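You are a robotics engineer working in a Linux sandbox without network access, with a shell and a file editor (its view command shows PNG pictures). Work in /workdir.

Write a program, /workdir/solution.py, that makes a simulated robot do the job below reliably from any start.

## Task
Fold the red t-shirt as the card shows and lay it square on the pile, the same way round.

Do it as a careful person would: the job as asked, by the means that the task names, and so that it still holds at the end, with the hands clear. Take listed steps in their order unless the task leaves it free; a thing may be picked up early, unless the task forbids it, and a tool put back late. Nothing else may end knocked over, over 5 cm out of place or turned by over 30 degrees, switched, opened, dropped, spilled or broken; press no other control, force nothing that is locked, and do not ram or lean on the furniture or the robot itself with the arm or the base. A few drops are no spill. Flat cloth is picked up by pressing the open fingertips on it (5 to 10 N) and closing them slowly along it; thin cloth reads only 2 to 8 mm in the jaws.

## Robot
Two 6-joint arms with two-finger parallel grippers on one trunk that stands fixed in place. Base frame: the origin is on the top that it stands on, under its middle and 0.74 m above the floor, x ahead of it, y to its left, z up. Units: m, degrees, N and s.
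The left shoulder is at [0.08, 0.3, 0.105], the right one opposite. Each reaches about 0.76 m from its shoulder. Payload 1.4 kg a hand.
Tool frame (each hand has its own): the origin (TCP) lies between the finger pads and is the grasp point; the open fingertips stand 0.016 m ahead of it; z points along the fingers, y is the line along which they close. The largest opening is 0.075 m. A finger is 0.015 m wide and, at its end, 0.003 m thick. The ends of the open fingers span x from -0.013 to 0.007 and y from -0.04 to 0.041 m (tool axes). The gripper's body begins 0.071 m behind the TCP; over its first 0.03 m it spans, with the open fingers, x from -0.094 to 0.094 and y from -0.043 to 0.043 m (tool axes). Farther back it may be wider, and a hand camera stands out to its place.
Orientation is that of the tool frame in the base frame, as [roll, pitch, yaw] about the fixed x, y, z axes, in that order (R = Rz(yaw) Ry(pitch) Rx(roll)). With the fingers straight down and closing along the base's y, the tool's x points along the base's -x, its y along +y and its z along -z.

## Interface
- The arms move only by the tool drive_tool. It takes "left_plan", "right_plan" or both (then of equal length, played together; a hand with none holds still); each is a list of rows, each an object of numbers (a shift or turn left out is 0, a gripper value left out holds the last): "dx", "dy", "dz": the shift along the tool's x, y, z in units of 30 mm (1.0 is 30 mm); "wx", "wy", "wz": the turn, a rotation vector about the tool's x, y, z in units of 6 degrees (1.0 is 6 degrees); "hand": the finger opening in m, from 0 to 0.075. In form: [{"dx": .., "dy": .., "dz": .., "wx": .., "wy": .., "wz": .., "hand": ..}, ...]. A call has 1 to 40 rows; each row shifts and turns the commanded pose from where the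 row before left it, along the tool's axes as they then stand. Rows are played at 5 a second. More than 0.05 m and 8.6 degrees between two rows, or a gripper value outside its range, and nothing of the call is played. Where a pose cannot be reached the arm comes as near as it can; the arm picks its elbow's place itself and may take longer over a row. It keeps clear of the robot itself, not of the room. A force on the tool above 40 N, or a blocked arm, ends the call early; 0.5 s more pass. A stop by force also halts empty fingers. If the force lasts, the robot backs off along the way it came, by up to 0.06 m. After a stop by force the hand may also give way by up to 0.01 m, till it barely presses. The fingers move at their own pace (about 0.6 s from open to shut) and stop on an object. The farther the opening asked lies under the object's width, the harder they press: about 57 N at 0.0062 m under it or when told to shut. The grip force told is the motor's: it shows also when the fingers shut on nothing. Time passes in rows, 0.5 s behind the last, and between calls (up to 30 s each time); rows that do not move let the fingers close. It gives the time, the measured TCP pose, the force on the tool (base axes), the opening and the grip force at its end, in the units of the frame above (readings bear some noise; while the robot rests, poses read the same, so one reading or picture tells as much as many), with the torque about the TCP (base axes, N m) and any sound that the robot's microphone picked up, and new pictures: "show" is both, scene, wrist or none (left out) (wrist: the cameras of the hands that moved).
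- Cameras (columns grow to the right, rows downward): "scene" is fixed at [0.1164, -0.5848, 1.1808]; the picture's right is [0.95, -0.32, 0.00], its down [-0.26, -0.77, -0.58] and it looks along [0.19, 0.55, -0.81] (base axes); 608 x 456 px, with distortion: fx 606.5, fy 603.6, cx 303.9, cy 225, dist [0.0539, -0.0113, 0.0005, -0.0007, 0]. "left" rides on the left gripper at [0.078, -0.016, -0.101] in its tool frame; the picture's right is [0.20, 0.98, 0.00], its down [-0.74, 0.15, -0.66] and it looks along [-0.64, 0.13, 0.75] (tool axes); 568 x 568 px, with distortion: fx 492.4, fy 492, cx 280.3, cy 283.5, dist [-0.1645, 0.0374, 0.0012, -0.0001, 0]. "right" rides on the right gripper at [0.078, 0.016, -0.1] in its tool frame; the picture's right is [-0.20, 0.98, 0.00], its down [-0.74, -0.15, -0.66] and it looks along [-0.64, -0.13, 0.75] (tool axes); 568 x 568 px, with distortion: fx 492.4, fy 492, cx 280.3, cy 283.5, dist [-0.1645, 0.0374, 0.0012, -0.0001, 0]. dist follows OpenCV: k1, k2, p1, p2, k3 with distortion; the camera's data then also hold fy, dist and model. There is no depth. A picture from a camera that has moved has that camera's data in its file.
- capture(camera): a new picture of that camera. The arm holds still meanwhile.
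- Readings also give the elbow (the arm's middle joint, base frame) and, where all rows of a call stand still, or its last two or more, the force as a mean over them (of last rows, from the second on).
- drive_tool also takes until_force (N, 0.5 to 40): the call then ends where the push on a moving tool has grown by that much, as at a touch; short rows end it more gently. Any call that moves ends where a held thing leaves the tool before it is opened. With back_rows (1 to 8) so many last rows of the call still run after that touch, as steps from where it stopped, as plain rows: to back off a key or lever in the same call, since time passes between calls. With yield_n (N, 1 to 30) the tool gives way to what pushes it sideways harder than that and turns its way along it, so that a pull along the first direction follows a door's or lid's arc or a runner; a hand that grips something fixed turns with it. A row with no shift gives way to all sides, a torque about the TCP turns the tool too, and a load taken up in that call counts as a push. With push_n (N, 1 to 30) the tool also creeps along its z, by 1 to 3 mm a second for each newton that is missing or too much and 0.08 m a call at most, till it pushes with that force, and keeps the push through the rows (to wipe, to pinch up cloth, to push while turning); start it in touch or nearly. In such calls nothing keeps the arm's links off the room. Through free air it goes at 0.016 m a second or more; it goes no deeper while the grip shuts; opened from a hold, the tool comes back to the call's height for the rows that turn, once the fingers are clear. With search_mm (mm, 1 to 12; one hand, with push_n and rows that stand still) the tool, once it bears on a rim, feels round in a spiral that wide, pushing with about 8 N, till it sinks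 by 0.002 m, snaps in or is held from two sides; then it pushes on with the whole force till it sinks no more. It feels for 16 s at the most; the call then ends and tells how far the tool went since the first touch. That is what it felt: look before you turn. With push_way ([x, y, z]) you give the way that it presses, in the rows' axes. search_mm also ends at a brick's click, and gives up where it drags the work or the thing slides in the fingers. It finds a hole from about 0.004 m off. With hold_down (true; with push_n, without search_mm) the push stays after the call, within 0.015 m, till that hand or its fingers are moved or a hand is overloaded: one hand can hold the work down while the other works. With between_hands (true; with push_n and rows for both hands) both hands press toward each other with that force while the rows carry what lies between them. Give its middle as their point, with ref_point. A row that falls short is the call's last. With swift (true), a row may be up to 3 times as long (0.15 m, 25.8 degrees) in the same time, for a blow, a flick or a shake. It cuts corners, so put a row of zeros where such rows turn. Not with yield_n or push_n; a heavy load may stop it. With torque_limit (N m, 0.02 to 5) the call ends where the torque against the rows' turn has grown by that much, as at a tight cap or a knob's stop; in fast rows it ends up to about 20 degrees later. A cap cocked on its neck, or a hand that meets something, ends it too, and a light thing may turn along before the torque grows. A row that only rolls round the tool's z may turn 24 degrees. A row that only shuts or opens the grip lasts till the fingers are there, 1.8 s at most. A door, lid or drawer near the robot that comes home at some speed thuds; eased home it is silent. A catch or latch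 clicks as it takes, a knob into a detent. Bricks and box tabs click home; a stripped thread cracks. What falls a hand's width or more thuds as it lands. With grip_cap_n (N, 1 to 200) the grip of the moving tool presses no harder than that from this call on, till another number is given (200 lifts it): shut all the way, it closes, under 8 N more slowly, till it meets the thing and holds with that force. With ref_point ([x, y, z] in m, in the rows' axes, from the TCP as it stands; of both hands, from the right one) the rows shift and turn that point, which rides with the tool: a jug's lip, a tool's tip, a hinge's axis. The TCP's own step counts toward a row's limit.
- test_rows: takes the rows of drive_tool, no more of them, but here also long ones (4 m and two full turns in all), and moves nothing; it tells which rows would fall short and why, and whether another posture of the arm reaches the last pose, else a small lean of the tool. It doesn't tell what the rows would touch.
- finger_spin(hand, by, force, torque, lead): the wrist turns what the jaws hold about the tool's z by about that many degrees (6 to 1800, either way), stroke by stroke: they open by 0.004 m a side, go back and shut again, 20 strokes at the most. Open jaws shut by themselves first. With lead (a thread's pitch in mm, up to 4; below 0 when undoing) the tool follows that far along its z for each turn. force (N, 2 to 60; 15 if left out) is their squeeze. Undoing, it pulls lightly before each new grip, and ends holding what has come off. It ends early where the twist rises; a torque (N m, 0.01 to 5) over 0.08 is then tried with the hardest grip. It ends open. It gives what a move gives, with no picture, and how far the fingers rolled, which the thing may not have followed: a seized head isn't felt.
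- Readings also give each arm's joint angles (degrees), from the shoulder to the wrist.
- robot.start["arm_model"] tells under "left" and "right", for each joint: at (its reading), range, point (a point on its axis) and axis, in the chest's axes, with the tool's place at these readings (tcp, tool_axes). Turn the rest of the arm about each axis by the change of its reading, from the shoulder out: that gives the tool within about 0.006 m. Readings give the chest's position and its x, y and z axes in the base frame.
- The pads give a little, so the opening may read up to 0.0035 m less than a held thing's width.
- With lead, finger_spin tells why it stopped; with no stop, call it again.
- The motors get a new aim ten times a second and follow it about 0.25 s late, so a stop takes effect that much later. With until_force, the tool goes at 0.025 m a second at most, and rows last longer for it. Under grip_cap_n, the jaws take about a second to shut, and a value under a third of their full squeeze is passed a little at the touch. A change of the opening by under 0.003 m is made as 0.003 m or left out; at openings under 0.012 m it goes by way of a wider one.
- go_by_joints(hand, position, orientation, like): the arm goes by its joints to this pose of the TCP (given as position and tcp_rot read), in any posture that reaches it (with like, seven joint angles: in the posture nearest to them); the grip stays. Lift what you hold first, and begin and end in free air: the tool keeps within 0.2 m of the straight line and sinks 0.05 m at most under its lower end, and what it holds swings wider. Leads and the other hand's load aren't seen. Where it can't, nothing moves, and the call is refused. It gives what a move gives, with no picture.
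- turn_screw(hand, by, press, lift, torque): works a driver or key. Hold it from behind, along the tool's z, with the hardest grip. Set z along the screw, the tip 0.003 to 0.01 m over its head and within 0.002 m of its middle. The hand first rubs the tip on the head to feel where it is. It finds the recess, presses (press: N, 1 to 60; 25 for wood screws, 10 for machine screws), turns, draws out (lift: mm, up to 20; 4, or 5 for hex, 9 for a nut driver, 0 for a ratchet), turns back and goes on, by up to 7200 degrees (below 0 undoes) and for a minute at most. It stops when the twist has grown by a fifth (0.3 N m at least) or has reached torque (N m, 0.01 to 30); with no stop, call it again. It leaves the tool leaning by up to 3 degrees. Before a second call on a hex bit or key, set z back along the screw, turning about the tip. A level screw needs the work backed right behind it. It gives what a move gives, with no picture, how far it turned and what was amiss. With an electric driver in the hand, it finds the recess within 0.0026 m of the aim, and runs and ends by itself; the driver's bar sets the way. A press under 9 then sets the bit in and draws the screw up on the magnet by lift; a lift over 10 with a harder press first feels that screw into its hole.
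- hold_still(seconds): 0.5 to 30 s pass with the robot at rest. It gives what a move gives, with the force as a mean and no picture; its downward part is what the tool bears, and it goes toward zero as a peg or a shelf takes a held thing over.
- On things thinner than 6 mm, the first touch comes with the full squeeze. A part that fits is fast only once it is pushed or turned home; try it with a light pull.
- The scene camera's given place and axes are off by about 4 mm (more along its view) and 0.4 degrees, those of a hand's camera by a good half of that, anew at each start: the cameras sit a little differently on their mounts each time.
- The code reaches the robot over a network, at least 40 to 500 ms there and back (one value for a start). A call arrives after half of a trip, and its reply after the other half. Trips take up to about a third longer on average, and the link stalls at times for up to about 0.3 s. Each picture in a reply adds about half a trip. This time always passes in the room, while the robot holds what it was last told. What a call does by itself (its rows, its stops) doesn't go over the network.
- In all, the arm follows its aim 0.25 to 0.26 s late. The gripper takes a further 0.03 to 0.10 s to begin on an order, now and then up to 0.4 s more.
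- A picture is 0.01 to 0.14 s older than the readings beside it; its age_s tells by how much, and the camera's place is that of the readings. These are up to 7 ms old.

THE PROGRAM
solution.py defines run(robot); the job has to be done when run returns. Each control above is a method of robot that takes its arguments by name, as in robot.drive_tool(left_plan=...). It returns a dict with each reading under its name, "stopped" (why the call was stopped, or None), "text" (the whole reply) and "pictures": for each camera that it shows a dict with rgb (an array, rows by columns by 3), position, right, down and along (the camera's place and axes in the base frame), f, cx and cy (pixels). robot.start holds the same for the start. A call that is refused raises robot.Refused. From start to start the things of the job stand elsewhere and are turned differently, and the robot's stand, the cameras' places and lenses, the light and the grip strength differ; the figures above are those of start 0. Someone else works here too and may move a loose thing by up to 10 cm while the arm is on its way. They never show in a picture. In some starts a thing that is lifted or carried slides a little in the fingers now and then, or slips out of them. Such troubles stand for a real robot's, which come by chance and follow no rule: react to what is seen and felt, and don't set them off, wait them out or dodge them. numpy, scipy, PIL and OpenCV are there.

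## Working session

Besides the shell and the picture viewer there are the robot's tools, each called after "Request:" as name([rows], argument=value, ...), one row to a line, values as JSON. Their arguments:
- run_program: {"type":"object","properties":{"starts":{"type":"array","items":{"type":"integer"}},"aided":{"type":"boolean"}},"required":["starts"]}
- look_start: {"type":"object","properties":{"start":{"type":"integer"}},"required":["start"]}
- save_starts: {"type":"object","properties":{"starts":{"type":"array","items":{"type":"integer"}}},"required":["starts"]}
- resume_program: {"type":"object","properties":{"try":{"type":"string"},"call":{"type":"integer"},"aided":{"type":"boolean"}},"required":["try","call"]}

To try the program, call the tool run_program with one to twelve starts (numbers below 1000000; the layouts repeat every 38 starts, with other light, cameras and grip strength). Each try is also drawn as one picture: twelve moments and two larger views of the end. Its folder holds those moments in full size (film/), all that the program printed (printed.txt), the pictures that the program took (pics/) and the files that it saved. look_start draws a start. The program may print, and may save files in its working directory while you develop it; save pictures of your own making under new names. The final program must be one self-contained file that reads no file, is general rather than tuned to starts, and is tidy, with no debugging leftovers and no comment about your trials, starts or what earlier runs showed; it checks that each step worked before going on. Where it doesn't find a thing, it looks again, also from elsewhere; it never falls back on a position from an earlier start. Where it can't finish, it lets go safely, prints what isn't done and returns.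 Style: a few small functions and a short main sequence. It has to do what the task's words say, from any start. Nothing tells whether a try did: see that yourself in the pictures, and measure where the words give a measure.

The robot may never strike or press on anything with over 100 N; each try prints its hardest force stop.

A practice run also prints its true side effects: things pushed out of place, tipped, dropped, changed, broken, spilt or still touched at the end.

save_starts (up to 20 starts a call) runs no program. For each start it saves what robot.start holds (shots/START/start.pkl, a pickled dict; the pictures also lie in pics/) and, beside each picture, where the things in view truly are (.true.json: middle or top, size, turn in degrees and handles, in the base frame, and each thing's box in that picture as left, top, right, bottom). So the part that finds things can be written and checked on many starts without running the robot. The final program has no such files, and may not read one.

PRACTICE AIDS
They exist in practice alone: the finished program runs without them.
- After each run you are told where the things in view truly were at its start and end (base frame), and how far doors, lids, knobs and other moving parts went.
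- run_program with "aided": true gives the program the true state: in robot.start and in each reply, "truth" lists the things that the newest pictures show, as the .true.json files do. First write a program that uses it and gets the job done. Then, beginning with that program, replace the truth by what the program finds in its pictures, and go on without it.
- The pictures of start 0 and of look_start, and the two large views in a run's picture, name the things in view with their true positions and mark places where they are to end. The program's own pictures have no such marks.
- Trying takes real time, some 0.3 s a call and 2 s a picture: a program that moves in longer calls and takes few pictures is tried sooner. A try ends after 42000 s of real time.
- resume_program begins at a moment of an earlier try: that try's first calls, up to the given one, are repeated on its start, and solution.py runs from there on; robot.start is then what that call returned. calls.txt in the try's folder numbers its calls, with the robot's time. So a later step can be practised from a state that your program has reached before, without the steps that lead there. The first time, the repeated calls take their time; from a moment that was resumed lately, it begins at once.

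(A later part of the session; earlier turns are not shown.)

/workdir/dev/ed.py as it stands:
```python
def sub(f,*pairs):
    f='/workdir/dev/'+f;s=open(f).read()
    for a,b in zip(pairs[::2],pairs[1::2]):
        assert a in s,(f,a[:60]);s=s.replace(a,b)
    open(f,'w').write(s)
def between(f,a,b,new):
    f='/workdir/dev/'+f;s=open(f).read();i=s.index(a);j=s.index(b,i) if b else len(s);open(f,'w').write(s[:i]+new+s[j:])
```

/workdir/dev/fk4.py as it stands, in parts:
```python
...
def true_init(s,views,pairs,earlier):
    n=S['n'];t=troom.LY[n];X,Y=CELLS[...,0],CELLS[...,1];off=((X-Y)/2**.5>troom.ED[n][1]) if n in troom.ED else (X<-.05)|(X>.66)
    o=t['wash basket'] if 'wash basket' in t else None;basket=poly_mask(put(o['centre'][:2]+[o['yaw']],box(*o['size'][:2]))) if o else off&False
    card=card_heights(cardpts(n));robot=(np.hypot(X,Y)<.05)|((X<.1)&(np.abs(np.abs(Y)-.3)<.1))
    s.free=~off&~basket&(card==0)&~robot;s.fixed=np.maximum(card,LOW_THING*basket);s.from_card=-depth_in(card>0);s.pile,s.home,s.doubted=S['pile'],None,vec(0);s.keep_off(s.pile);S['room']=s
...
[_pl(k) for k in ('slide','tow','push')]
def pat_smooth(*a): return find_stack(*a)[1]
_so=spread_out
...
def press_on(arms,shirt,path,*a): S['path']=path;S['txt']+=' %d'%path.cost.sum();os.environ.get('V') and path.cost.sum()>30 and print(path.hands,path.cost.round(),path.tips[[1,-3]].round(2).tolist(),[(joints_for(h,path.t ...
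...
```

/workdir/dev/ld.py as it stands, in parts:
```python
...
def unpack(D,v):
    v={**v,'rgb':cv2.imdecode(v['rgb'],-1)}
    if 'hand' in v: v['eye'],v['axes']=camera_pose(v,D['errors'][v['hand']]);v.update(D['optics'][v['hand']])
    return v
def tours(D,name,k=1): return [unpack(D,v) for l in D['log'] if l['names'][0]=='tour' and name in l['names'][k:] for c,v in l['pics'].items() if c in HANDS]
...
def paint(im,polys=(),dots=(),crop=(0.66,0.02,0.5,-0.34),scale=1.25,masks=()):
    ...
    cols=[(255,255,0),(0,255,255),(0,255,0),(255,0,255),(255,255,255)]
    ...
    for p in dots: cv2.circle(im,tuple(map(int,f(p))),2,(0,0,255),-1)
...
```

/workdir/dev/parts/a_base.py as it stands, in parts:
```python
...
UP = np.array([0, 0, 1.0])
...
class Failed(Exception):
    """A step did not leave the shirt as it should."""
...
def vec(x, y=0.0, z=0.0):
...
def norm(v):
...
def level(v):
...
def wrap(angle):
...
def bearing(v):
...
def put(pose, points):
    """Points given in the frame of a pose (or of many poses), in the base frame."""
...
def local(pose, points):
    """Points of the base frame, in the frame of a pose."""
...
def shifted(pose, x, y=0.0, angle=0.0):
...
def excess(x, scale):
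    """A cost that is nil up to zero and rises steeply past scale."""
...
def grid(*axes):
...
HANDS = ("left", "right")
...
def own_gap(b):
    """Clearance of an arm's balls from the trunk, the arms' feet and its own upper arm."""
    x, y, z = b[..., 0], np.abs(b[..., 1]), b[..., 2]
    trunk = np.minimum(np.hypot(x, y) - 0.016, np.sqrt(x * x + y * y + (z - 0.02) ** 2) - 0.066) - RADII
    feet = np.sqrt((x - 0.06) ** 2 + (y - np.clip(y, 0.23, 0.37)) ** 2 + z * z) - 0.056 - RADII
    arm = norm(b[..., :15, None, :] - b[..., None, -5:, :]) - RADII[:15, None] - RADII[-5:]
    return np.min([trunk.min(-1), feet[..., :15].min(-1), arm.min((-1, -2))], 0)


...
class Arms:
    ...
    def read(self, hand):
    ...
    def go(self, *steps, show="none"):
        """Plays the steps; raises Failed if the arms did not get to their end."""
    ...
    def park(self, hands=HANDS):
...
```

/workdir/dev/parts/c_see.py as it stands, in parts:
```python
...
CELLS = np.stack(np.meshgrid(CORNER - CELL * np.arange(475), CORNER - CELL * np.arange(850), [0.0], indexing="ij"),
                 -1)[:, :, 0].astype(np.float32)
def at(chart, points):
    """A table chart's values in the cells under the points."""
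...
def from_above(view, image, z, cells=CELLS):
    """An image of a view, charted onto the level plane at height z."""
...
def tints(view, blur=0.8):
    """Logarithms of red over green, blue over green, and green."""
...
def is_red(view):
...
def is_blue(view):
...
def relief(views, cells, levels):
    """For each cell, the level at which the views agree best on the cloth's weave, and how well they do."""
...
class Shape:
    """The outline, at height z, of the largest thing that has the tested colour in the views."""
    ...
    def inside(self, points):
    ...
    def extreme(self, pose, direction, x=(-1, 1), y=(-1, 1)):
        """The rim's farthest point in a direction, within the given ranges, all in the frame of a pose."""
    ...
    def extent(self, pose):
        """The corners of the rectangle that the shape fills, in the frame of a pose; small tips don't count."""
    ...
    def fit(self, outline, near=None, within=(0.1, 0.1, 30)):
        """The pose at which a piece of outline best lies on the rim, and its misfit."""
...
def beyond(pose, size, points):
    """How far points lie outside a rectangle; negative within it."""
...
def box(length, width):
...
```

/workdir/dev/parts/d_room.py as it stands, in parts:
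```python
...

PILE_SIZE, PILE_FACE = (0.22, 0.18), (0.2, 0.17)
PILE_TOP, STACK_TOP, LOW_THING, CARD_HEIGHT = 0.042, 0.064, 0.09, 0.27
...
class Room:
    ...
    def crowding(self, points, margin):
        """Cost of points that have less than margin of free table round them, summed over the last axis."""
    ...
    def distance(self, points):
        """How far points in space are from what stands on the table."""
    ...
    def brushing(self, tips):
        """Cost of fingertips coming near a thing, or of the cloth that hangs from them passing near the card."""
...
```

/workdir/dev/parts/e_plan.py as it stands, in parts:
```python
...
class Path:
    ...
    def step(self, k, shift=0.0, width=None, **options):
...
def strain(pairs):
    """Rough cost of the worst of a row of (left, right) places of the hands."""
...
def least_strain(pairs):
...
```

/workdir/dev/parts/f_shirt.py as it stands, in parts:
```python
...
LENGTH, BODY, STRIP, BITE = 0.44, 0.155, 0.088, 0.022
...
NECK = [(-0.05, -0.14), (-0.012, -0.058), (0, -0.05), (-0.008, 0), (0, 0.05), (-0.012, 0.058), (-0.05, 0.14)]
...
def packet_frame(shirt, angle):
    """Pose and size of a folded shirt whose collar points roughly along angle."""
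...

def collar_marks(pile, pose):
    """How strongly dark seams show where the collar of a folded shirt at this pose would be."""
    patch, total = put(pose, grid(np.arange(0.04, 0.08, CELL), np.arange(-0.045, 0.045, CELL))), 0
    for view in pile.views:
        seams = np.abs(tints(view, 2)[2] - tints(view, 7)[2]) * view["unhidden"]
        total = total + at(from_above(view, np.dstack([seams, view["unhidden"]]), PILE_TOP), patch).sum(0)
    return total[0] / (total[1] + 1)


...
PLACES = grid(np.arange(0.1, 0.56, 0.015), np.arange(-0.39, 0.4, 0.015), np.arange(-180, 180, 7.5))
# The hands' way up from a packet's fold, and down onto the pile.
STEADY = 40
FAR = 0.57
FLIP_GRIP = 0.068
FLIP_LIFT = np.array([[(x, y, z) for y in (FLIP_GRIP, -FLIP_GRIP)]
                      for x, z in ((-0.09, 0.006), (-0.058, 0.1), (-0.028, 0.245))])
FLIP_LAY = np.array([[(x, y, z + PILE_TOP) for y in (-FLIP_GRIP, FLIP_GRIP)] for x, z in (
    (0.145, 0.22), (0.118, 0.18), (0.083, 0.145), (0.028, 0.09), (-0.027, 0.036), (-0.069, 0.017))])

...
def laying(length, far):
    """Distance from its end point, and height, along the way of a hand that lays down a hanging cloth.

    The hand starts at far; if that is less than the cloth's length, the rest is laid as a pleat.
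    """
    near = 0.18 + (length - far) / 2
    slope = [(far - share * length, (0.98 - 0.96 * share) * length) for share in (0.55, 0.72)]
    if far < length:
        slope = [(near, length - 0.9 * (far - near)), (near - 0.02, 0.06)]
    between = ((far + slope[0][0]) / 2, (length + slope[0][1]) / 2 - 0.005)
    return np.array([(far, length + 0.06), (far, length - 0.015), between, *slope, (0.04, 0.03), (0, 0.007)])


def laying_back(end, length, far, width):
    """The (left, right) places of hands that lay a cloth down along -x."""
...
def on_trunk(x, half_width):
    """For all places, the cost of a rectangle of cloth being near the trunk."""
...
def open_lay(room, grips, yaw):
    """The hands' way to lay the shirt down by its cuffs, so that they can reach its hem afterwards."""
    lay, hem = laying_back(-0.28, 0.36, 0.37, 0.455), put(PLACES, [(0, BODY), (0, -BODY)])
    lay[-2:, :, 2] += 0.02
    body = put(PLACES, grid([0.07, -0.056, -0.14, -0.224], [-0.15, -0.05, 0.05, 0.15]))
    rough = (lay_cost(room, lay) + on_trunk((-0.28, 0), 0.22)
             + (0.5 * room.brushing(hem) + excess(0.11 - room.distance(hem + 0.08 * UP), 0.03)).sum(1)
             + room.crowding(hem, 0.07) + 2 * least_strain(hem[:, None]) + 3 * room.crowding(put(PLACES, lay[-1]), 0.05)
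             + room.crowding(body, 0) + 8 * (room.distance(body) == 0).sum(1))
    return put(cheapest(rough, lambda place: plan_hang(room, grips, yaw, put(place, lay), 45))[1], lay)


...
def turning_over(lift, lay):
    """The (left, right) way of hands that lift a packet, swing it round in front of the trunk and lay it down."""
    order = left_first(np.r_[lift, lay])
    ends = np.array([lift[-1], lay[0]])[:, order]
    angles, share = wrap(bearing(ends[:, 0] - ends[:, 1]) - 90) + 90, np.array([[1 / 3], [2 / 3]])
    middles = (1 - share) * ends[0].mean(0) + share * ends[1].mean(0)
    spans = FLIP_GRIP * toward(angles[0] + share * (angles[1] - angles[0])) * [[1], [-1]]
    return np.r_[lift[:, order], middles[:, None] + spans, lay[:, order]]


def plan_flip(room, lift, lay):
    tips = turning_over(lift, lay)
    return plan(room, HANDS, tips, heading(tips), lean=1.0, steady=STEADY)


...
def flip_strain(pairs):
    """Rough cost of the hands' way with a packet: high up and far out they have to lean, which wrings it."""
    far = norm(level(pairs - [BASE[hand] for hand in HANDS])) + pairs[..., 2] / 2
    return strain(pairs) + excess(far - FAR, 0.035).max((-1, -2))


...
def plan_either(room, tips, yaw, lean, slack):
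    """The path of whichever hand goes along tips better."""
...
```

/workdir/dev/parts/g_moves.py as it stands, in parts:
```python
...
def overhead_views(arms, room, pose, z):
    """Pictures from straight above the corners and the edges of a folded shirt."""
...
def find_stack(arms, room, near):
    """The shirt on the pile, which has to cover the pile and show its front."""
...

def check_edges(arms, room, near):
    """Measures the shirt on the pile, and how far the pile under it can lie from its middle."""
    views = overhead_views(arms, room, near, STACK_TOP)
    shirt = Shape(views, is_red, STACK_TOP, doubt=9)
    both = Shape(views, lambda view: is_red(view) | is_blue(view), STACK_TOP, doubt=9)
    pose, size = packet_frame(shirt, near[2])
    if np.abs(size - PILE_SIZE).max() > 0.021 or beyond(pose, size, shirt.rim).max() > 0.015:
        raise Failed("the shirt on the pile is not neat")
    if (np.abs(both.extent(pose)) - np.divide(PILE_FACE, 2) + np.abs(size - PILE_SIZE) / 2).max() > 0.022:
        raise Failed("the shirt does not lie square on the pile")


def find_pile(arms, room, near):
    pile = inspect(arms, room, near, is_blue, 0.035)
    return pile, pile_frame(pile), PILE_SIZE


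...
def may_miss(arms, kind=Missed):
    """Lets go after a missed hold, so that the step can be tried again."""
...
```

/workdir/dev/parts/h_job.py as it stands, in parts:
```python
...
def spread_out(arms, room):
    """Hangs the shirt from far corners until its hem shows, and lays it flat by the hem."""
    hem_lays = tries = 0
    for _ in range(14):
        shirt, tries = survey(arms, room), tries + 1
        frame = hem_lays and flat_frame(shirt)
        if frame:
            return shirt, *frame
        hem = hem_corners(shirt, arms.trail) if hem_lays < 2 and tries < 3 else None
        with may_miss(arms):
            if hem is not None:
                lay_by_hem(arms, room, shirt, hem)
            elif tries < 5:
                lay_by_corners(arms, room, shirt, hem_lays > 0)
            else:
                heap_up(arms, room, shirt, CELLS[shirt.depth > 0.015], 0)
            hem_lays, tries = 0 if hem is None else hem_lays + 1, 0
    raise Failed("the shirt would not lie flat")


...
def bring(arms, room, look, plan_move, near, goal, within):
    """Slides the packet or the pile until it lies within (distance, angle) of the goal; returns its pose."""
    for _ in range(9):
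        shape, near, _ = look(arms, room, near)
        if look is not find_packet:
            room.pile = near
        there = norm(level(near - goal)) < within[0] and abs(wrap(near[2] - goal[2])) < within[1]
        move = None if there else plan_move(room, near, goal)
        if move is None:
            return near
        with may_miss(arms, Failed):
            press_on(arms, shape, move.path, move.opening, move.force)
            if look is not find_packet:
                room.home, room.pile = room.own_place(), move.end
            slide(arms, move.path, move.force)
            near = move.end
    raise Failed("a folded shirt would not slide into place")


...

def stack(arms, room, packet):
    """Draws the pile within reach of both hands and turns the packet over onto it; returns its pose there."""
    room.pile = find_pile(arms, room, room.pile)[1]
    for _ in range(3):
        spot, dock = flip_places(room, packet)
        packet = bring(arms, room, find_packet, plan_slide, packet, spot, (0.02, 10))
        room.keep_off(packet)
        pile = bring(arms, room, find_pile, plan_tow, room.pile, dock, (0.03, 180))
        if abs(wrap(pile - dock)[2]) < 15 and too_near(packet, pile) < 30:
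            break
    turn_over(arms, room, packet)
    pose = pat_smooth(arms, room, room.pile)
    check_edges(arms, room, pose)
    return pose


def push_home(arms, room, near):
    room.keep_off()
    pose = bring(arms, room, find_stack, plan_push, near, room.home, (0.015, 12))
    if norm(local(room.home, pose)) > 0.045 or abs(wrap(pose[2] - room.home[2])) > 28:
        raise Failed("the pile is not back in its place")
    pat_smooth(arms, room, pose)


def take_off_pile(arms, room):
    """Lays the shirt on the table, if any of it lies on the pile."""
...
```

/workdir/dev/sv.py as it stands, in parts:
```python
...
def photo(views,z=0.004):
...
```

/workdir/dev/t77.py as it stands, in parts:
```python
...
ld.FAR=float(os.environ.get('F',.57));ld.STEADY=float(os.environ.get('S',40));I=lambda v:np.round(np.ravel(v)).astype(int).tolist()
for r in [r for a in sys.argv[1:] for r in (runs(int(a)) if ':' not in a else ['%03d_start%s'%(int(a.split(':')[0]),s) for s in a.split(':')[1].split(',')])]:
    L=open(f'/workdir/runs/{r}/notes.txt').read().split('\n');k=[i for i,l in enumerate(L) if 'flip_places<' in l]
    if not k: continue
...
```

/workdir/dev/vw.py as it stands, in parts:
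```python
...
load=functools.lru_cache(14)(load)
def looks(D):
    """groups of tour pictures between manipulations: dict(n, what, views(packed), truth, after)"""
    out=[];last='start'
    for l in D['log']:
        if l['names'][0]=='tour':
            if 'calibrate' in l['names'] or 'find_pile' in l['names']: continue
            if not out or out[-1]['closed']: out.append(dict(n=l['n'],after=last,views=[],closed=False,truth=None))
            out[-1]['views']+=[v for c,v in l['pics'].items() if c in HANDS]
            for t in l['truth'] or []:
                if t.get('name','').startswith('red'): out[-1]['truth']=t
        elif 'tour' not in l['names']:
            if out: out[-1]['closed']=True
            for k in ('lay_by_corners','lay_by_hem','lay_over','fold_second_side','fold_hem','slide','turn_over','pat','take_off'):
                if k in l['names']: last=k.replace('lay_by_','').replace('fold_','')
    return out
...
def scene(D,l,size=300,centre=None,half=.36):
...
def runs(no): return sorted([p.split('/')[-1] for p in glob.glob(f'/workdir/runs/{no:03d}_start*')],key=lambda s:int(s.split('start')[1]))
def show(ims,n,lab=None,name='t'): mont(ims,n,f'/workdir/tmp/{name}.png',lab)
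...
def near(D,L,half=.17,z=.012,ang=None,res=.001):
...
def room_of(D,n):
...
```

```bash
cd /workdir/dev; cat > t80.py <<'E'
# after let_go: scene zoom + relief before pats; after pats: relief from the overhead views
from vw import *
ims=[];lab=[]
def rel(V,t):
    sh=Shape(V,is_red,.06,1);g=np.r_[sh.centre[:2],bearing(np.array(t['neck'])-sh.centre)]
    cells=put(g,np.stack(np.meshgrid(np.arange(.13,-.13,-.001),np.arange(.11,-.11,-.001),indexing='ij'),-1));H,Q=relief(V,cells,PILE_TOP+np.arange(0,.06,.002));H-=PILE_TOP;ok=(Q>.15)&(sh.inside(cells)>.002)
    return np.ascontiguousarray(cv2.applyColorMap(np.clip(H/.048*255,0,255).astype(np.uint8),cv2.COLORMAP_JET)[...,::-1]*ok[...,None]),'t%d m%d'%(t['top_z']*1e3-42,np.median(H[ok])*1e3)
for r in [r for a in sys.argv[1:] for r in (runs(int(a)) if ':' not in a else ['%03d_start%s'%(int(a.split(':')[0]),s) for s in a.split(':')[1].split(',')])]:
    D=load(r);G=D['log'];k=[i for i,l in enumerate(G) if l['names'][:3]==['park','let_go','turn_over']]
    if not k: continue
    k=k[-1];red=lambda l:next(t for t in l['truth'] if 'red' in t['name']);pics=lambda L:[unpack(D,v) for l in L for c,v in l['pics'].items() if c in HANDS]
    A=[l for l in G[k:] if l['names'][0]=='tour'][:3];B=[l for l in G[k:] if l['names'][0]=='tour' and 'check_edges' in l['names']][:8]
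    ims.append(scene(D,G[k],260,np.array(red(G[k])['centre']),.145));lab.append(r[9:])
    for L in (A,B or A): i,t=rel(pics(L),red(L[0]));ims.append(i);lab.append(t)
show(ims,6,lab)
E
python3 t80.py 47
```

```text
(no output)
```

View /workdir/tmp/t.png

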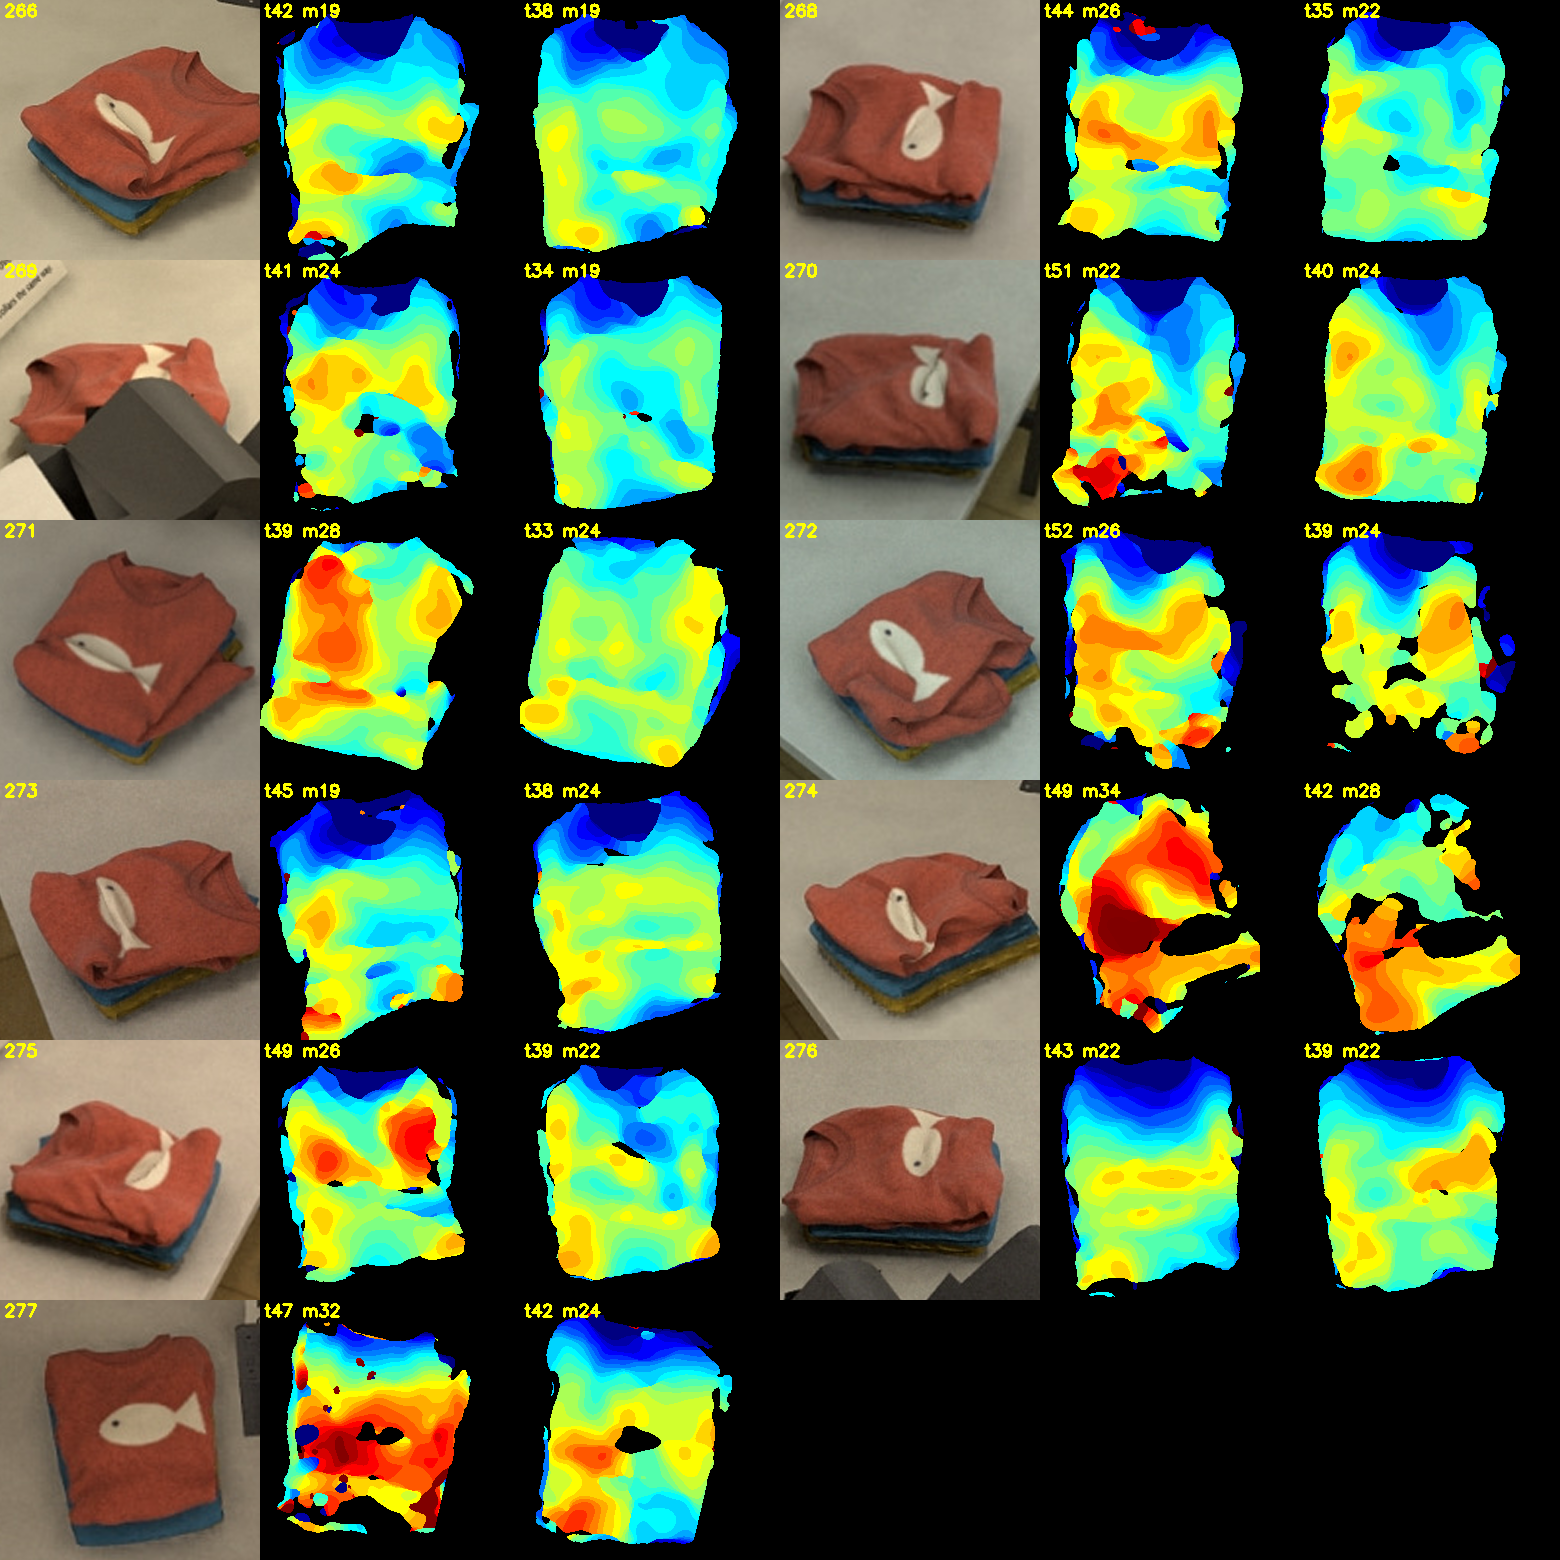

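```bash
cd /workdir/dev; cat > t81.py <<'E'
from vw import *
for r in runs(int(sys.argv[1])):
    D=load(r);o=[]
    for l in D['log']:
        t=next((t for t in l['truth'] or [] if 'red' in t['name']),None)
        if t and l['pics'] and l['names'][0]=='park' and ('pat_smooth' in l['names'] and 'tour' not in l['names'] or 'turn_over' in l['names'] or l['names'][1]=='slide') and t['centre'][2]>.04: o.append(l['names'][1][0]+'%d'%(t['top_z']*1e3-42))
    print(r,*o)
E
python3 t81.py 47; python3 - <<'E'
import pickle
D=pickle.load(open('/workdir/runs/047_start269/log.pkl','rb'))
print([l for l in D['log'] if l['pics'] and l['truth']][-1]['truth'][0])
E
```

```text
047_start266 l42 p39 p38 p38
047_start267
047_start268 l44 p42 p39 p39 p35 s39 s40 s40 p40 p35
047_start269 l41 p38 p38 p35 p34 s39 s40 s40 p40 p33
047_start270 l51 p51 p41 p40 p40 s40 s39 p39 p37
047_start271 l39 p35 p34 p33 p33
047_start272 l52 p42 p39 p39 p39
047_start273 l45 p44 p40 p38 s41 s43 p36 p35
047_start274 l49 p43 p42 p42 p42 s45 p41 p39 p39 p39
047_start275 l49 p45 p40 p40 p39 s43 s44 s44 p38 p38 p38
047_start276 l47 p44 p41 p38 l43 p40 p39
047_start277 l47 p46 p43 p42 p42
{'name': 'red t-shirt', 'centre': [0.579, 0.411, 0.055], 'corners': [[0.564, 0.288, 0.061], [0.698, 0.39, 0.053], [0.596, 0.557, 0.039], [0.45, 0.447, 0.049]], 'top_z': 0.075, 'own_corners': [[0.487, 0.436, 0.045], [0.57, 0.498, 0.043], [0.516, 0.421, 0.064], [0.597, 0.453, 0.051]], 'lies_open': 0.28, 'neck': [0.516, 0.517, 0.043]}
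```

```bash
cd /workdir/dev; cat > t82.py <<'E'
from vw import *
for r in runs(47)+runs(44)+runs(45)+runs(46):
    D=load(r);C=[l for l in D['log'] if 'check_edges' in l['names'] and l['names'][0]=='tour']
    for i in range(0,len(C),8):
        c=C[i:i+8];V=[unpack(D,v) for l in c for v in l['pics'].values()];n=c[0]['n']
        tr=lambda name:next(t for l in sorted(D['log'],key=lambda l:abs(l['n']-n-4)) if l['pics'] for t in l['truth'] or [] if name in t['name'])
        sh=Shape(V,is_red,STACK_TOP,9)
        try: pose,size=packet_frame(sh,tr('blue')['yaw']+90)
        except Failed: print(r,'failed');continue
        tru=local(pose,np.array(tr('red')['neck']))[1];top=sh.extreme(pose,(1,0))[0]
        f,m=sh.fit(NECK[1:-1],shifted(pose,top),(.012,.045,15));s2=Shape(V,is_red,.045,1);f2,m2=s2.fit([(-.02,-.075),*NECK[1:-1],(-.02,.075)],shifted(pose,top),(.012,.045,15))
        ys=np.arange(-.05,.05,.002);out=[]
        red=lambda v,b:tints(v,b)[0]+tints(v,b)[2]
        T=sum(from_above(v,np.dstack([np.maximum(red(v,5)-red(v,1.2),0),np.ones(v['unhidden'].shape)])*(ndimage.binary_erosion(v['unhidden']&is_red(v),iterations=6))[...,None],.05) for v in V);E=T[...,0]/(T[...,1]+.3)
        a=np.radians(np.arange(-70,71,5));arc_=np.concatenate([np.c_[size[0]/2-k*np.cos(a),.052*np.sin(a)] for k in (.035,.04,.045,.05,.055)])
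        sc=[at(E,put(shifted(pose,0,y),arc_)).mean() for y in ys]
        print(r,'true %d  fit %d (%.2f) fit2 %d (%.2f) seam %d print %d'%(tru*1e3,local(pose,f)[1]*1e3,m,local(pose,f2)[1]*1e3,m2,ys[np.argmax(sc)]*1e3,1e3*local(pose,CELLS[sh.holes])[:,1].mean() if sh.holes.any() else 0))
E
python3 t82.py
```

```text
047_start266 true 0  fit -9 (0.06) fit2 2 (0.13) seam 2 print 3
047_start268 true 6  fit -10 (0.06) fit2 0 (0.11) seam 6 print 0
047_start269 true 0  fit 2 (0.08) fit2 -8 (0.14) seam -1 print -11
047_start270 true 7  fit -1 (0.06) fit2 1 (0.08) seam 10 print -1
047_start271 true 27  fit 27 (0.08) fit2 27 (0.10) seam 28 print 16
047_start272 true 13  fit -5 (0.06) fit2 6 (0.07) seam 10 print -2
047_start273 true -5  fit -13 (0.06) fit2 -7 (0.12) seam 2 print -7
047_start274 true -41  fit -34 (0.23) fit2 -42 (0.20) seam -50 print -36
047_start275 true -4  fit -10 (0.05) fit2 -4 (0.08) seam -13 print -13
047_start276 true -17  fit -12 (0.07) fit2 -16 (0.07) seam -7 print 0
047_start276 true -4  fit -11 (0.07) fit2 -1 (0.11) seam 0 print -16
047_start277 true 12  fit 10 (0.10) fit2 15 (0.20) seam 8 print -15
044_start244 true -16  fit -21 (0.08) fit2 -12 (0.14) seam -3 print -4
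```

```bash
cd /workdir/dev; grep -B3 -A3 -E "^#85 " ../runs/047_start277/notes.txt | cut -c1-200; cat > /tmp/s.py <<'E'
from vw import *
D=load('047_start277');G=[l for l in D['log'] if 84<=l['n']<=88];ims=[]
for l in G:
    for c,v in l['pics'].items():
        if c=='scene': ims.append(scene(D,l,450,vec(.42,.2,.05),.3))
        elif c=='left': ims.append(cv2.resize(unpack(D,v)['rgb'],(450,450)))
V=tours(D,'calibrate');b=troom.LY[11]['wash basket'];print(b)
ims.append(cv2.resize(paint(photo(V,0),[put(b['centre'][:2]+[b['yaw']],box(*b['size'][:2]))],[p['tips'][1,0] for p in D['paths'][:3]],crop=(.8,0,.7,-.1),masks=[D['room']['fixed']>0,D['room']['free']]),(450,450)))
show(ims,4)
E
cp /tmp/s.py s.py; python3 s.py
```

```text
    shows_print<hem_frame False 0
    hem_corners<spread_out [[0.488, -0.082, 0.0], [0.526, 0.226, 0.0]]
    path pinch [24, 31, 0, 1, 1, 1, 0, 0, 0, 1, 2, 2, 0] spins [165, 0] cpu 48 rss 315
#85 press_on<pinch<hang_and_lay t=209 real=6 rows=12S l[454, 210, 87] e[0, 0, -3] F[-3, 4, 0] o0.0400 r[478, -57, 86] e[-6, -1, -4] F[-2, -2, -1] o0.0398
    strayed<press_on 0.1420000046491623
#86 press_on<pinch<hang_and_lay t=212 real=30 rows=8 l[454, 210, 3] e[0, 0, 3] F[-1, -1, 12] o0.0400 r[485, -55, 7] e[1, 1, 7] F[2, 0, 12] o0.0398
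#87 pinch<hang_and_lay<lay_by_hem t=218 real=59 rows=3 l[456, 210, 19] e[2, 1, -1] F[2, -2, -2] o0.0043 r[481, -54, 18] e[-2, 2, -2] F[-8, -4, -2] o0.0018
{'name': 'wash basket', 'centre': [0.545, 0.37, 0.043], 'size': [0.3, 0.23, 0.085], 'yaw': -88.0, 'tilt': 0, 'foot_top_z': [0.0, 0.085], 'box': [44, 174, 583, 518]}
```

View /workdir/tmp/t.png

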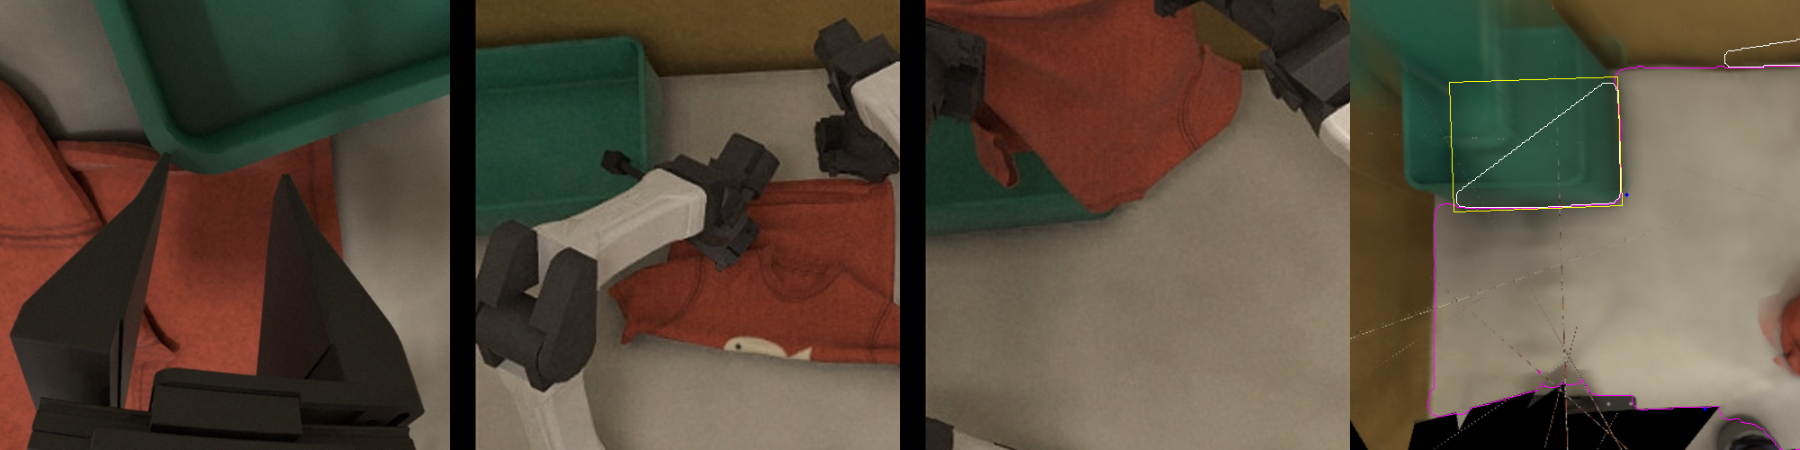

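```bash
cd /workdir/dev; cat > s.py <<'E'
from vw import *
for r in ['047_start277','040_start239','040_start254','040_start262']:
  D=load(r);N=open(f'/workdir/runs/{r}/notes.txt').read()
  for p in D['paths']:
    l=next(l for l in D['log'] if l['n']==p['n']+3)
    if 'lay_by_corners' not in l['names']: continue
    e=p['tips'][-3];g=np.r_[e.mean(0)[:2],bearing(e[0]-e[1])-90];k=next((l for l in D['log'] if l['n']>p['n'] and l['names'][:2]==['park','let_go']),None)
    t=next(t for t in k['truth'] if 'red' in t['name']);print(r,p['n'],g.round(2),'plan',put(g,[(.28,BODY),(.28,-BODY)])[:,:2].round(2).tolist(),'true',np.array(t['own_corners'])[:2,:2].round(2).tolist())
E
python3 s.py; sed -n 45,75p ../runs/047_start277/notes.txt | grep -v "^#" | cut -c1-150
```

```text
047_start277 55 [ 0.24  0.07 -7.5 ] plan [[0.54, 0.18], [0.5, -0.12]] true [[0.52, 0.22], [0.48, -0.08]]
047_start277 127 [ 0.24  0.07 -7.5 ] plan [[0.54, 0.18], [0.5, -0.12]] true [[0.49, 0.11], [0.49, -0.11]]
047_start277 147 [ 0.24  0.07 -7.5 ] plan [[0.54, 0.18], [0.5, -0.12]] true [[0.29, 0.23], [0.38, 0.1]]
047_start277 169 [ 0.24  0.07 -7.5 ] plan [[0.54, 0.18], [0.5, -0.12]] true [[0.55, 0.16], [0.47, -0.13]]
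040_start239 61 [  0.17   0.12 -15.  ] plan [[0.49, 0.19], [0.4, -0.1]] true [[0.46, 0.22], [0.38, -0.05]]
040_start239 316 [ 0.23  0.08 -7.5 ] plan [[0.53, 0.2], [0.48, -0.11]] true [[0.31, 0.17], [0.18, 0.09]]
040_start239 351 [ 0.23  0.08 -7.5 ] plan [[0.53, 0.2], [0.48, -0.11]] true [[0.2, 0.07], [0.34, -0.04]]
040_start239 372 [ 0.23  0.08 -7.5 ] plan [[0.53, 0.2], [0.48, -0.11]] true [[0.2, -0.04], [0.36, -0.04]]
040_start239 393 [  0.23   0.12 -15.  ] plan [[0.55, 0.19], [0.46, -0.1]] true [[0.51, -0.06], [0.52, 0.13]]
040_start239 414 [  0.2    0.12 -15.  ] plan [[0.52, 0.19], [0.43, -0.1]] true [[0.44, 0.17], [0.27, 0.33]]
040_start239 438 [ 0.23  0.08 -7.5 ] plan [[0.53, 0.2], [0.48, -0.11]] true [[0.26, 0.32], [0.41, 0.25]]
040_start239 459 [  0.22   0.12 -15.  ] plan [[0.53, 0.19], [0.45, -0.1]] true [[0.27, 0.38], [0.37, 0.17]]
040_start239 482 [  0.22   0.12 -15.  ] plan [[0.53, 0.19], [0.45, -0.1]] true [[0.52, 0.21], [0.46, -0.1]]
040_start254 57 [ 0.19 -0.1  15.  ] plan [[0.42, 0.12], [0.5, -0.18]] true [[0.38, 0.13], [0.46, -0.16]]
040_start262 87 [ 0.23  0.11 -7.5 ] plan [[0.53, 0.23], [0.48, -0.08]] true [[0.5, 0.25], [0.46, -0.04]]
040_start262 434 [ 0.23  0.11 -7.5 ] plan [[0.53, 0.23], [0.48, -0.08]] true [[0.27, -0.06], [0.36, -0.02]]
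040_start262 457 [  0.2    0.15 -15.  ] plan [[0.52, 0.22], [0.43, -0.07]] true [[0.31, -0.06], [0.23, -0.05]]
040_start262 500 [  0.2    0.15 -15.  ] plan [[0.52, 0.22], [0.43, -0.07]] true [[0.47, 0.08], [0.45, -0.06]]
040_start262 549 [  0.2    0.15 -15.  ] plan [[0.52, 0.22], [0.43, -0.07]] true [[0.21, -0.03], [0.31, -0.06]]
040_start262 573 [ 0.23  0.11 -7.5 ] plan [[0.53, 0.23], [0.48, -0.08]] true [[0.57, 0.22], [0.49, -0.09]]
    fit<pile_frame [0.193, -0.549, -25.164] 0.11
    fit<pile_frame [0.194, -0.55, -25.164] 0.11
    pile_frame<find_pile [0.194, -0.55, -25.164]
    out_of_the_way<prepare [0.194, -0.55, -25.164]
    fit<pile_frame [0.201, -0.546, -23.542] 0.157
    fit<pile_frame [0.201, -0.546, -23.622] 0.157
    pile_frame<find_pile [0.201, -0.546, -23.622]
    strip_place<prepare 19.415 [0.325, 0.255, 75.0]
    strip_place<prepare 18.323 [0.37, -0.225, -67.5]
    fit<hem_frame [0.242, -0.075, -138.495] 0.584
    shows_print<hem_frame False 0
    hem_corners<spread_out None
    path pinch [0, 1, 3, 1, 5, 5, 2, 1, 0, 0, 0, 1, 0] spins [180, 180] cpu 41 rss 315
    strayed<press_on 0.17499999701976776
```

```bash
cd /workdir/dev; cat > s.py <<'E'
from vw import *
import ld
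D=load('047_start277');room=room_of(D,277);P=ld.PLACES
for w in (.455,.49):
  lay, hem = laying_back(-0.28, 0.36, 0.37, w), put(P, [(0, BODY), (0, -BODY)]);lay[-2:, :, 2] += 0.02
  body = put(P, grid([0.07, -0.056, -0.14, -0.224], [-0.15, -0.05, 0.05, 0.15]));way = np.r_[lay[1:], (lay[-4:-1] + lay[-3:]) / 2]
  C=np.array([strain(put(P, lay[[0, -3, -1]])),room.brushing(put(P, way)).sum((1, 2)),on_trunk((-0.28, 0), 0.22),0.5 * room.brushing(hem).sum(1),excess(0.11 - room.distance(hem + 0.08 * UP), 0.03).sum(1),room.crowding(hem, 0.07),2 * least_strain(hem[:, None]),3 * room.crowding(put(P, lay[-1]), 0.05),room.crowding(body, 0),8 * (room.distance(body) == 0).sum(1)])
  for g in [P[C.sum(0).argmin()],(.52,.03,-7.5),(.52,-.03,-7.5),(.535,0,0),(.5,-.05,7.5),(.46,-.03,15),(.45,0,-20)]:
    k=norm((P-g)/[1,1,500]).argmin();print(P[k].round(2),C[:,k].round().astype(int),int(C[:,k].sum()))
print(room.distance(np.array([[.54,.18,.08]])))
E
python3 s.py
```

```text
[  0.4   -0.07 -37.5 ] [11  2  0  0  0  0  1  1  0  0] 13
[ 0.52  0.03 -7.5 ] [0 8 0 0 8 2 0 0 0 0] 18
[ 0.52 -0.03 -7.5 ] [  1 115   0   0   2   0   1   0   0   0] 121
[0.54 0.   0.  ] [ 0 90  0  0  3  0  1  0  0  0] 93
[ 0.5  -0.04  7.5 ] [  0 208   0   1   8   1   0   0   0   0] 218
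[ 0.46 -0.03 15.  ] [  0 166   0   0   2   0   0   0   0   0] 169
[  0.44   0.   -22.5 ] [ 0 29  0  0  1  0  0  0  0  0] 30
[ 4.e-01 -1.e-02 -3.e+01] [11  8  0  0  0  0  0  1  0  0] 19
[ 0.52  0.03 -7.5 ] [ 0 21  0  0  8  2  0  0  0  0] 31
[ 0.52 -0.03 -7.5 ] [  3 146   0   0   2   0   1   0   0   0] 153
[0.54 0.   0.  ] [  0 154   0   0   3   0   1   0   0   0] 158
[ 0.5  -0.04  7.5 ] [  0 235   0   1   8   1   0   0   0   0] 245
[ 0.46 -0.03 15.  ] [  1 184   0   0   2   0   0   0   0   0] 187
[  0.44   0.   -22.5 ] [ 1 47  0  0  1  0  0  0  0  0] 49
[0.05]
```

```bash
cd /workdir/dev; cat > /tmp/e.py <<'E'
from ed import *
sub('parts/f_shirt.py','STEADY = 40\nFAR = 0.57\n','','steady=STEADY','steady=60','far - FAR','far - 0.57',
'(-0.058, 0.1), (-0.028, 0.245))','(-0.058, 0.1), (-0.032, 0.215))',
'(0.145, 0.22), (0.118, 0.18), (0.083, 0.145), (0.028, 0.09), (-0.027, 0.036), (-0.069, 0.017))','(0.146, 0.22), (0.119, 0.18), (0.084, 0.145), (0.029, 0.09), (-0.026, 0.038), (-0.068, 0.02))',
'''    middles = (1 - share) * ends[0].mean(0) + share * ends[1].mean(0)
''','''    middles = ends[1].mean(0) + (1 - share) * level(ends[0] - ends[1]).mean(0)
''',
'(near - 0.02, 0.06)]','(near - 0.02, 0.06), (near / 2 + 0.01, 0.045)]',
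'''    way = np.r_[lay[1:], (lay[-4:-1] + lay[-3:]) / 2]
    return strain(put(PLACES, lay[[0, -3, -1]])) + room.brushing(put(PLACES, way)).sum((1, 2))''',
'''    way = np.r_[lay[1:], (lay[-4:-1] + lay[-3:]) / 2]
    return strain(put(PLACES, lay[[0, -4, -3, -1]])) + room.brushing(put(PLACES, way)).sum((1, 2))''',
'0.37, 0.455)','0.37, 0.485)','excess(0.11 - room.distance(hem + 0.08 * UP), 0.03)','excess(0.12 - room.distance(hem + 0.08 * UP), 0.025)',
'''def collar_marks(pile, pose):''','''def collar_offset(shirt, pose):
    """How far a folded shirt's collar lies from the middle of its width."""
    top = shifted(pose, shirt.extreme(pose, (1, 0))[0])
    return abs(local(pose, shirt.fit([(-0.02, -0.075), *NECK[1:-1], (-0.02, 0.075)], top, (0.012, 0.045, 15))[0])[1])


def collar_marks(pile, pose):''')
sub('parts/a_base.py','** 2) - 0.066)','** 2) - 0.072)')
sub('parts/d_room.py','(0.2, 0.17)','(0.21, 0.172)')
between('parts/g_moves.py','def check_edges','def find_pile','''def check_neat(shirt, near):
    """Measures the shirt on the pile from overhead, and how far its edges can lie from those of the pile under it."""
    both = Shape(shirt.views, lambda view: is_red(view) | is_blue(view), shirt.z, doubt=9)
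    pose, size = packet_frame(shirt, near[2])
    if (np.abs(size - PILE_SIZE).max() > 0.021 or beyond(pose, size, shirt.rim).max() > 0.015
            or collar_offset(shirt, pose) > 0.025):
        raise Failed("the shirt on the pile is not neat")
    if (np.abs(both.extent(pose)) - np.divide(PILE_FACE, 2) + np.abs(size - PILE_SIZE) / 2).max() > 0.021:
        raise Failed("the shirt does not lie square on the pile")


''')
between('parts/h_job.py','def pat_smooth','def stack','''def pat_smooth(arms, room, shirt, pose, allowed):
    """Pats the shirt down where it stands higher above the pile than allowed; returns whether it did anywhere."""
    cells = put(pose, np.stack(np.meshgrid(np.arange(-0.12, 0.12, 0.001), np.arange(-0.1, 0.1, 0.001)), -1))
    heights, sure = relief(shirt.views, cells, PILE_TOP + np.arange(0, 0.06, 0.002))
    heights = cv2.GaussianBlur((heights - PILE_TOP) * (sure > 0.2) * (shirt.inside(cells) > 0.012), (0, 0), 3)
    for pats in range(5):
        if heights.max() < allowed:
            return pats > 0
        bump = cells.reshape(-1, 3)[heights.argmax()]
        heights[norm(cells - bump) < 0.04] = 0
        path = plan_either(room, bump + (PILE_TOP + np.array([[0.012], [0.013]])) * UP, np.full(2, pose[2] + 90), 0, 0)
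        with may_miss(arms):
            press_on(arms, shirt, path, 0.03, 0)
            arms.go(path.step(0, speed=0.15))
            arms.park()
    return True


def smooth_and_check(arms, room, pose):
    for allowed in (0.031, 0.035, None):
        shirt = Shape(overhead_views(arms, room, pose, STACK_TOP), is_red, STACK_TOP, doubt=9)
        if not (allowed and pat_smooth(arms, room, shirt, pose, allowed)):
            return check_neat(shirt, pose)


''')
sub('parts/h_job.py','''    pose = pat_smooth(arms, room, room.pile)
    check_edges(arms, room, pose)
''','''    pose = find_stack(arms, room, room.pile)[1]
    smooth_and_check(arms, room, pose)
''','''    pat_smooth(arms, room, pose)


def take_off''','''    pat_smooth(arms, room, *find_stack(arms, room, pose)[:2], 0.033)


def take_off''','''        with may_miss(arms):
            if hem is not None:''','''        with may_miss(arms, Failed):
            if hem is not None:''')
E
PYTHONPATH=. python3 /tmp/e.py; cat ed.py; grep -n "check_edges\|pat_smooth" fk4.py t70.py t8*.py | cut -c1-160; sed -n '/^def check_neat/,/^def find_pile/p' parts/g_moves.py | tail -4;  sed -n '/^def smooth_and/,/^def stack/p' parts/h_job.py | tail -4
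```

```text
def sub(f,*pairs):
    f='/workdir/dev/'+f;s=open(f).read()
    for a,b in zip(pairs[::2],pairs[1::2]):
        assert a in s,(f,a[:60]);s=s.replace(a,b)
    open(f,'w').write(s)
def between(f,a,b,new):
    f='/workdir/dev/'+f;s=open(f).read();i=s.index(a);j=s.index(b,i) if b else len(s);open(f,'w').write(s[:i]+new+s[j:])
fk4.py:47:def pat_smooth(*a): return find_stack(*a)[1]
t70.py:5:    D=load(r);C=[l for l in D['log'] if 'check_edges' in l['names'] and l['names'][0]=='tour']
t80.py:12:    A=[l for l in G[k:] if l['names'][0]=='tour'][:3];B=[l for l in G[k:] if l['names'][0]=='tour' and 'check_edges' in l['names']][:8]
t81.py:6:        if t and l['pics'] and l['names'][0]=='park' and ('pat_smooth' in l['names'] and 'tour' not in l['names'] or 'turn_over' in l['names'] or l['na
t82.py:3:    D=load(r);C=[l for l in D['log'] if 'check_edges' in l['names'] and l['names'][0]=='tour']
        raise Failed("the shirt does not lie square on the pile")


def find_pile(arms, room, near):
            return check_neat(shirt, pose)


def stack(arms, room, packet):
```

```bash
cd /workdir/dev; sed -i 's/^def pat_smooth(\*a): .*/def pat_smooth(*a): return False/' fk4.py; cat >> vw.py <<'E'
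def checks(D):
    """for each stack, the last set of overhead pictures"""
    out=[];cur=[]
    for l in D['log']:
        if 'turn_over' in l['names'] and cur: out.append(cur[-8:]);cur=[]
        if l['names'][0]=='tour' and {'check_edges','smooth_and_check'}&set(l['names']): cur.append(l)
    return out+[cur[-8:]]*bool(cur)
def runlist(): return [r for a in sys.argv[1:] for r in (runs(int(a)) if ':' not in a else ['%03d_start%s'%(int(a.split(':')[0]),s) for s in a.split(':')[1].split(',')])]
E
python3 - <<'E'
s=open('t70.py').read()
s=s.replace("""D=load(r);C=[l for l in D['log'] if 'check_edges' in l['names'] and l['names'][0]=='tour']
    for i in range(0,len(C),8):
        c=C[i:i+8];V""","""D=load(r)
    for c in checks(D):
        V""")
open('t70.py','w').write(s)
s=open('t80.py').read()
s=s.replace("B=[l for l in G[k:] if l['names'][0]=='tour' and 'check_edges' in l['names']][:8]","B=[l for c in checks(D)[-1:] for l in c if l['n']>G[k]['n']]")
open('t80.py','w').write(s)
E
cat > t82.py <<'E'
from vw import *
for r in runlist():
    D=load(r)
    for c in checks(D):
        V=[unpack(D,v) for l in c for v in l['pics'].values()];n=c[0]['n']
        tr=lambda name:next(t for l in sorted(D['log'],key=lambda l:abs(l['n']-n-4)) if l['pics'] for t in l['truth'] or [] if name in t['name'])
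        sh=Shape(V,is_red,STACK_TOP,9);g=np.r_[tr('blue')['centre'][:2],tr('blue')['yaw']+90];both=Shape(V,lambda v:is_red(v)|is_blue(v),STACK_TOP,9)
        try: pose,size=packet_frame(sh,g[2])
        except Failed: print(r,'failed');continue
        try: check_neat(sh,g);v='ok'
        except Failed as e: v=str(e)[-20:]
        print(r,'size',(size*1e3).round(),'out %d collar %d/%d bound %d true %d ang %d'%(beyond(pose,size,sh.rim).max()*1e3,collar_offset(sh,pose)*1e3,local(pose,np.array(tr('red')['neck']))[1]*1e3,1e3*(np.abs(both.extent(pose)) - np.divide(PILE_FACE, 2) + np.abs(size - PILE_SIZE) / 2).max(),1e3*np.abs(np.abs(sh.extent(g))-np.divide(PILE_SIZE,2)).max(),wrap(pose-g)[2]),v)
E
python3 t82.py 47; python3 t77.py 47 | tr -d ,
```

```text
047_start266 size [229. 195.] out 7 collar 7/0 bound 21 true 22 ang -3 e square on the pile
047_start268 size [225. 181.] out 7 collar 9/6 bound 9 true 11 ang -1 ok
047_start269 size [229. 180.] out 5 collar 0/0 bound 13 true 12 ang -6 ok
047_start270 size [226. 175.] out 7 collar 2/7 bound 10 true 6 ang 2 ok
047_start271 size [222. 208.] out 13 collar 29/27 bound 32 true 17 ang 3 the pile is not neat
047_start272 size [224. 195.] out 8 collar 1/13 bound 27 true 35 ang -4 e square on the pile
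047_start273 size [228. 186.] out 7 collar 10/-5 bound 18 true 19 ang -11 ok
047_start274 size [218. 174.] out 8 collar 11/-41 bound 7 true 3 ang 0 ok
047_start275 size [210. 179.] out 6 collar 7/-4 bound 9 true 10 ang -6 ok
047_start276 size [219. 197.] out 7 collar 14/-17 bound 25 true 21 ang 12 e square on the pile
047_start276 size [230. 182.] out 5 collar 1/-4 bound 17 true 12 ang 0 ok
047_start277 size [222. 183.] out 7 collar 19/12 bound 17 true 21 ang 1 ok
266 slide [276] dock [402 163 163] far [147 181] cost [103 43] a0 [-13 33] da [0 -1] [7 9] tw [2 7] end [-17 -8] 7s
268 slide [254] dock [366 162 158] far [279 334] cost [121 43] a0 [-11 33] da [0 0] [9 8] tw [3 5] end [-17 -3] 7s
269 slide [280] dock [405 165 171] far [266 317] cost [96 43] a0 [-15 33] da [-1 0] [3 9] tw [4 4] end [-16 -13] 6s
270 slide [226] dock [429 137 150] far [177 267] cost [129 43] a0 [-23 25] da [0 0] [17 16] tw [3 5] end [-18 -2] 7s
271 slide [250] dock [375 200 166] far [137 204] cost [128 43] a0 [-14 33] da [0 0] [10 9] tw [3 6] end [-17 -7] 7s
272 slide [263] dock [398 125 138] far [75 118] cost [134 44] a0 [-16 26] da [0 0] [16 22] tw [7 5] end [-19 8] 7s
273 slide [156] dock [436 130 153] far [231 273] cost [104 44] a0 [-11 31] da [0 0] [7 11] tw [3 5] end [-26 -4] 7s
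274 slide [258] dock [436 142 154] far [144 187] cost [105 43] a0 [-11 31] da [0 0] [5 11] tw [4 5] end [-18 -5] 7s
275 slide [271] dock [418 172 162] far [304 334] cost [103 44] a0 [-14 33] da [-5 0] [1 9] tw [5 6] end [-26 -7] 7s
276 slide [265] dock [402 149 160] far [107 123] cost [103 43] a0 [-13 33] da [0 -1] [8 9] tw [2 6] end [-17 -6] 7s
277 slide [28] dock [256 -109 6] far [444 440] cost [107 44] a0 [-32 11] da [-14 -11] [0 0] tw [4 2] end [10 0] 7s
```

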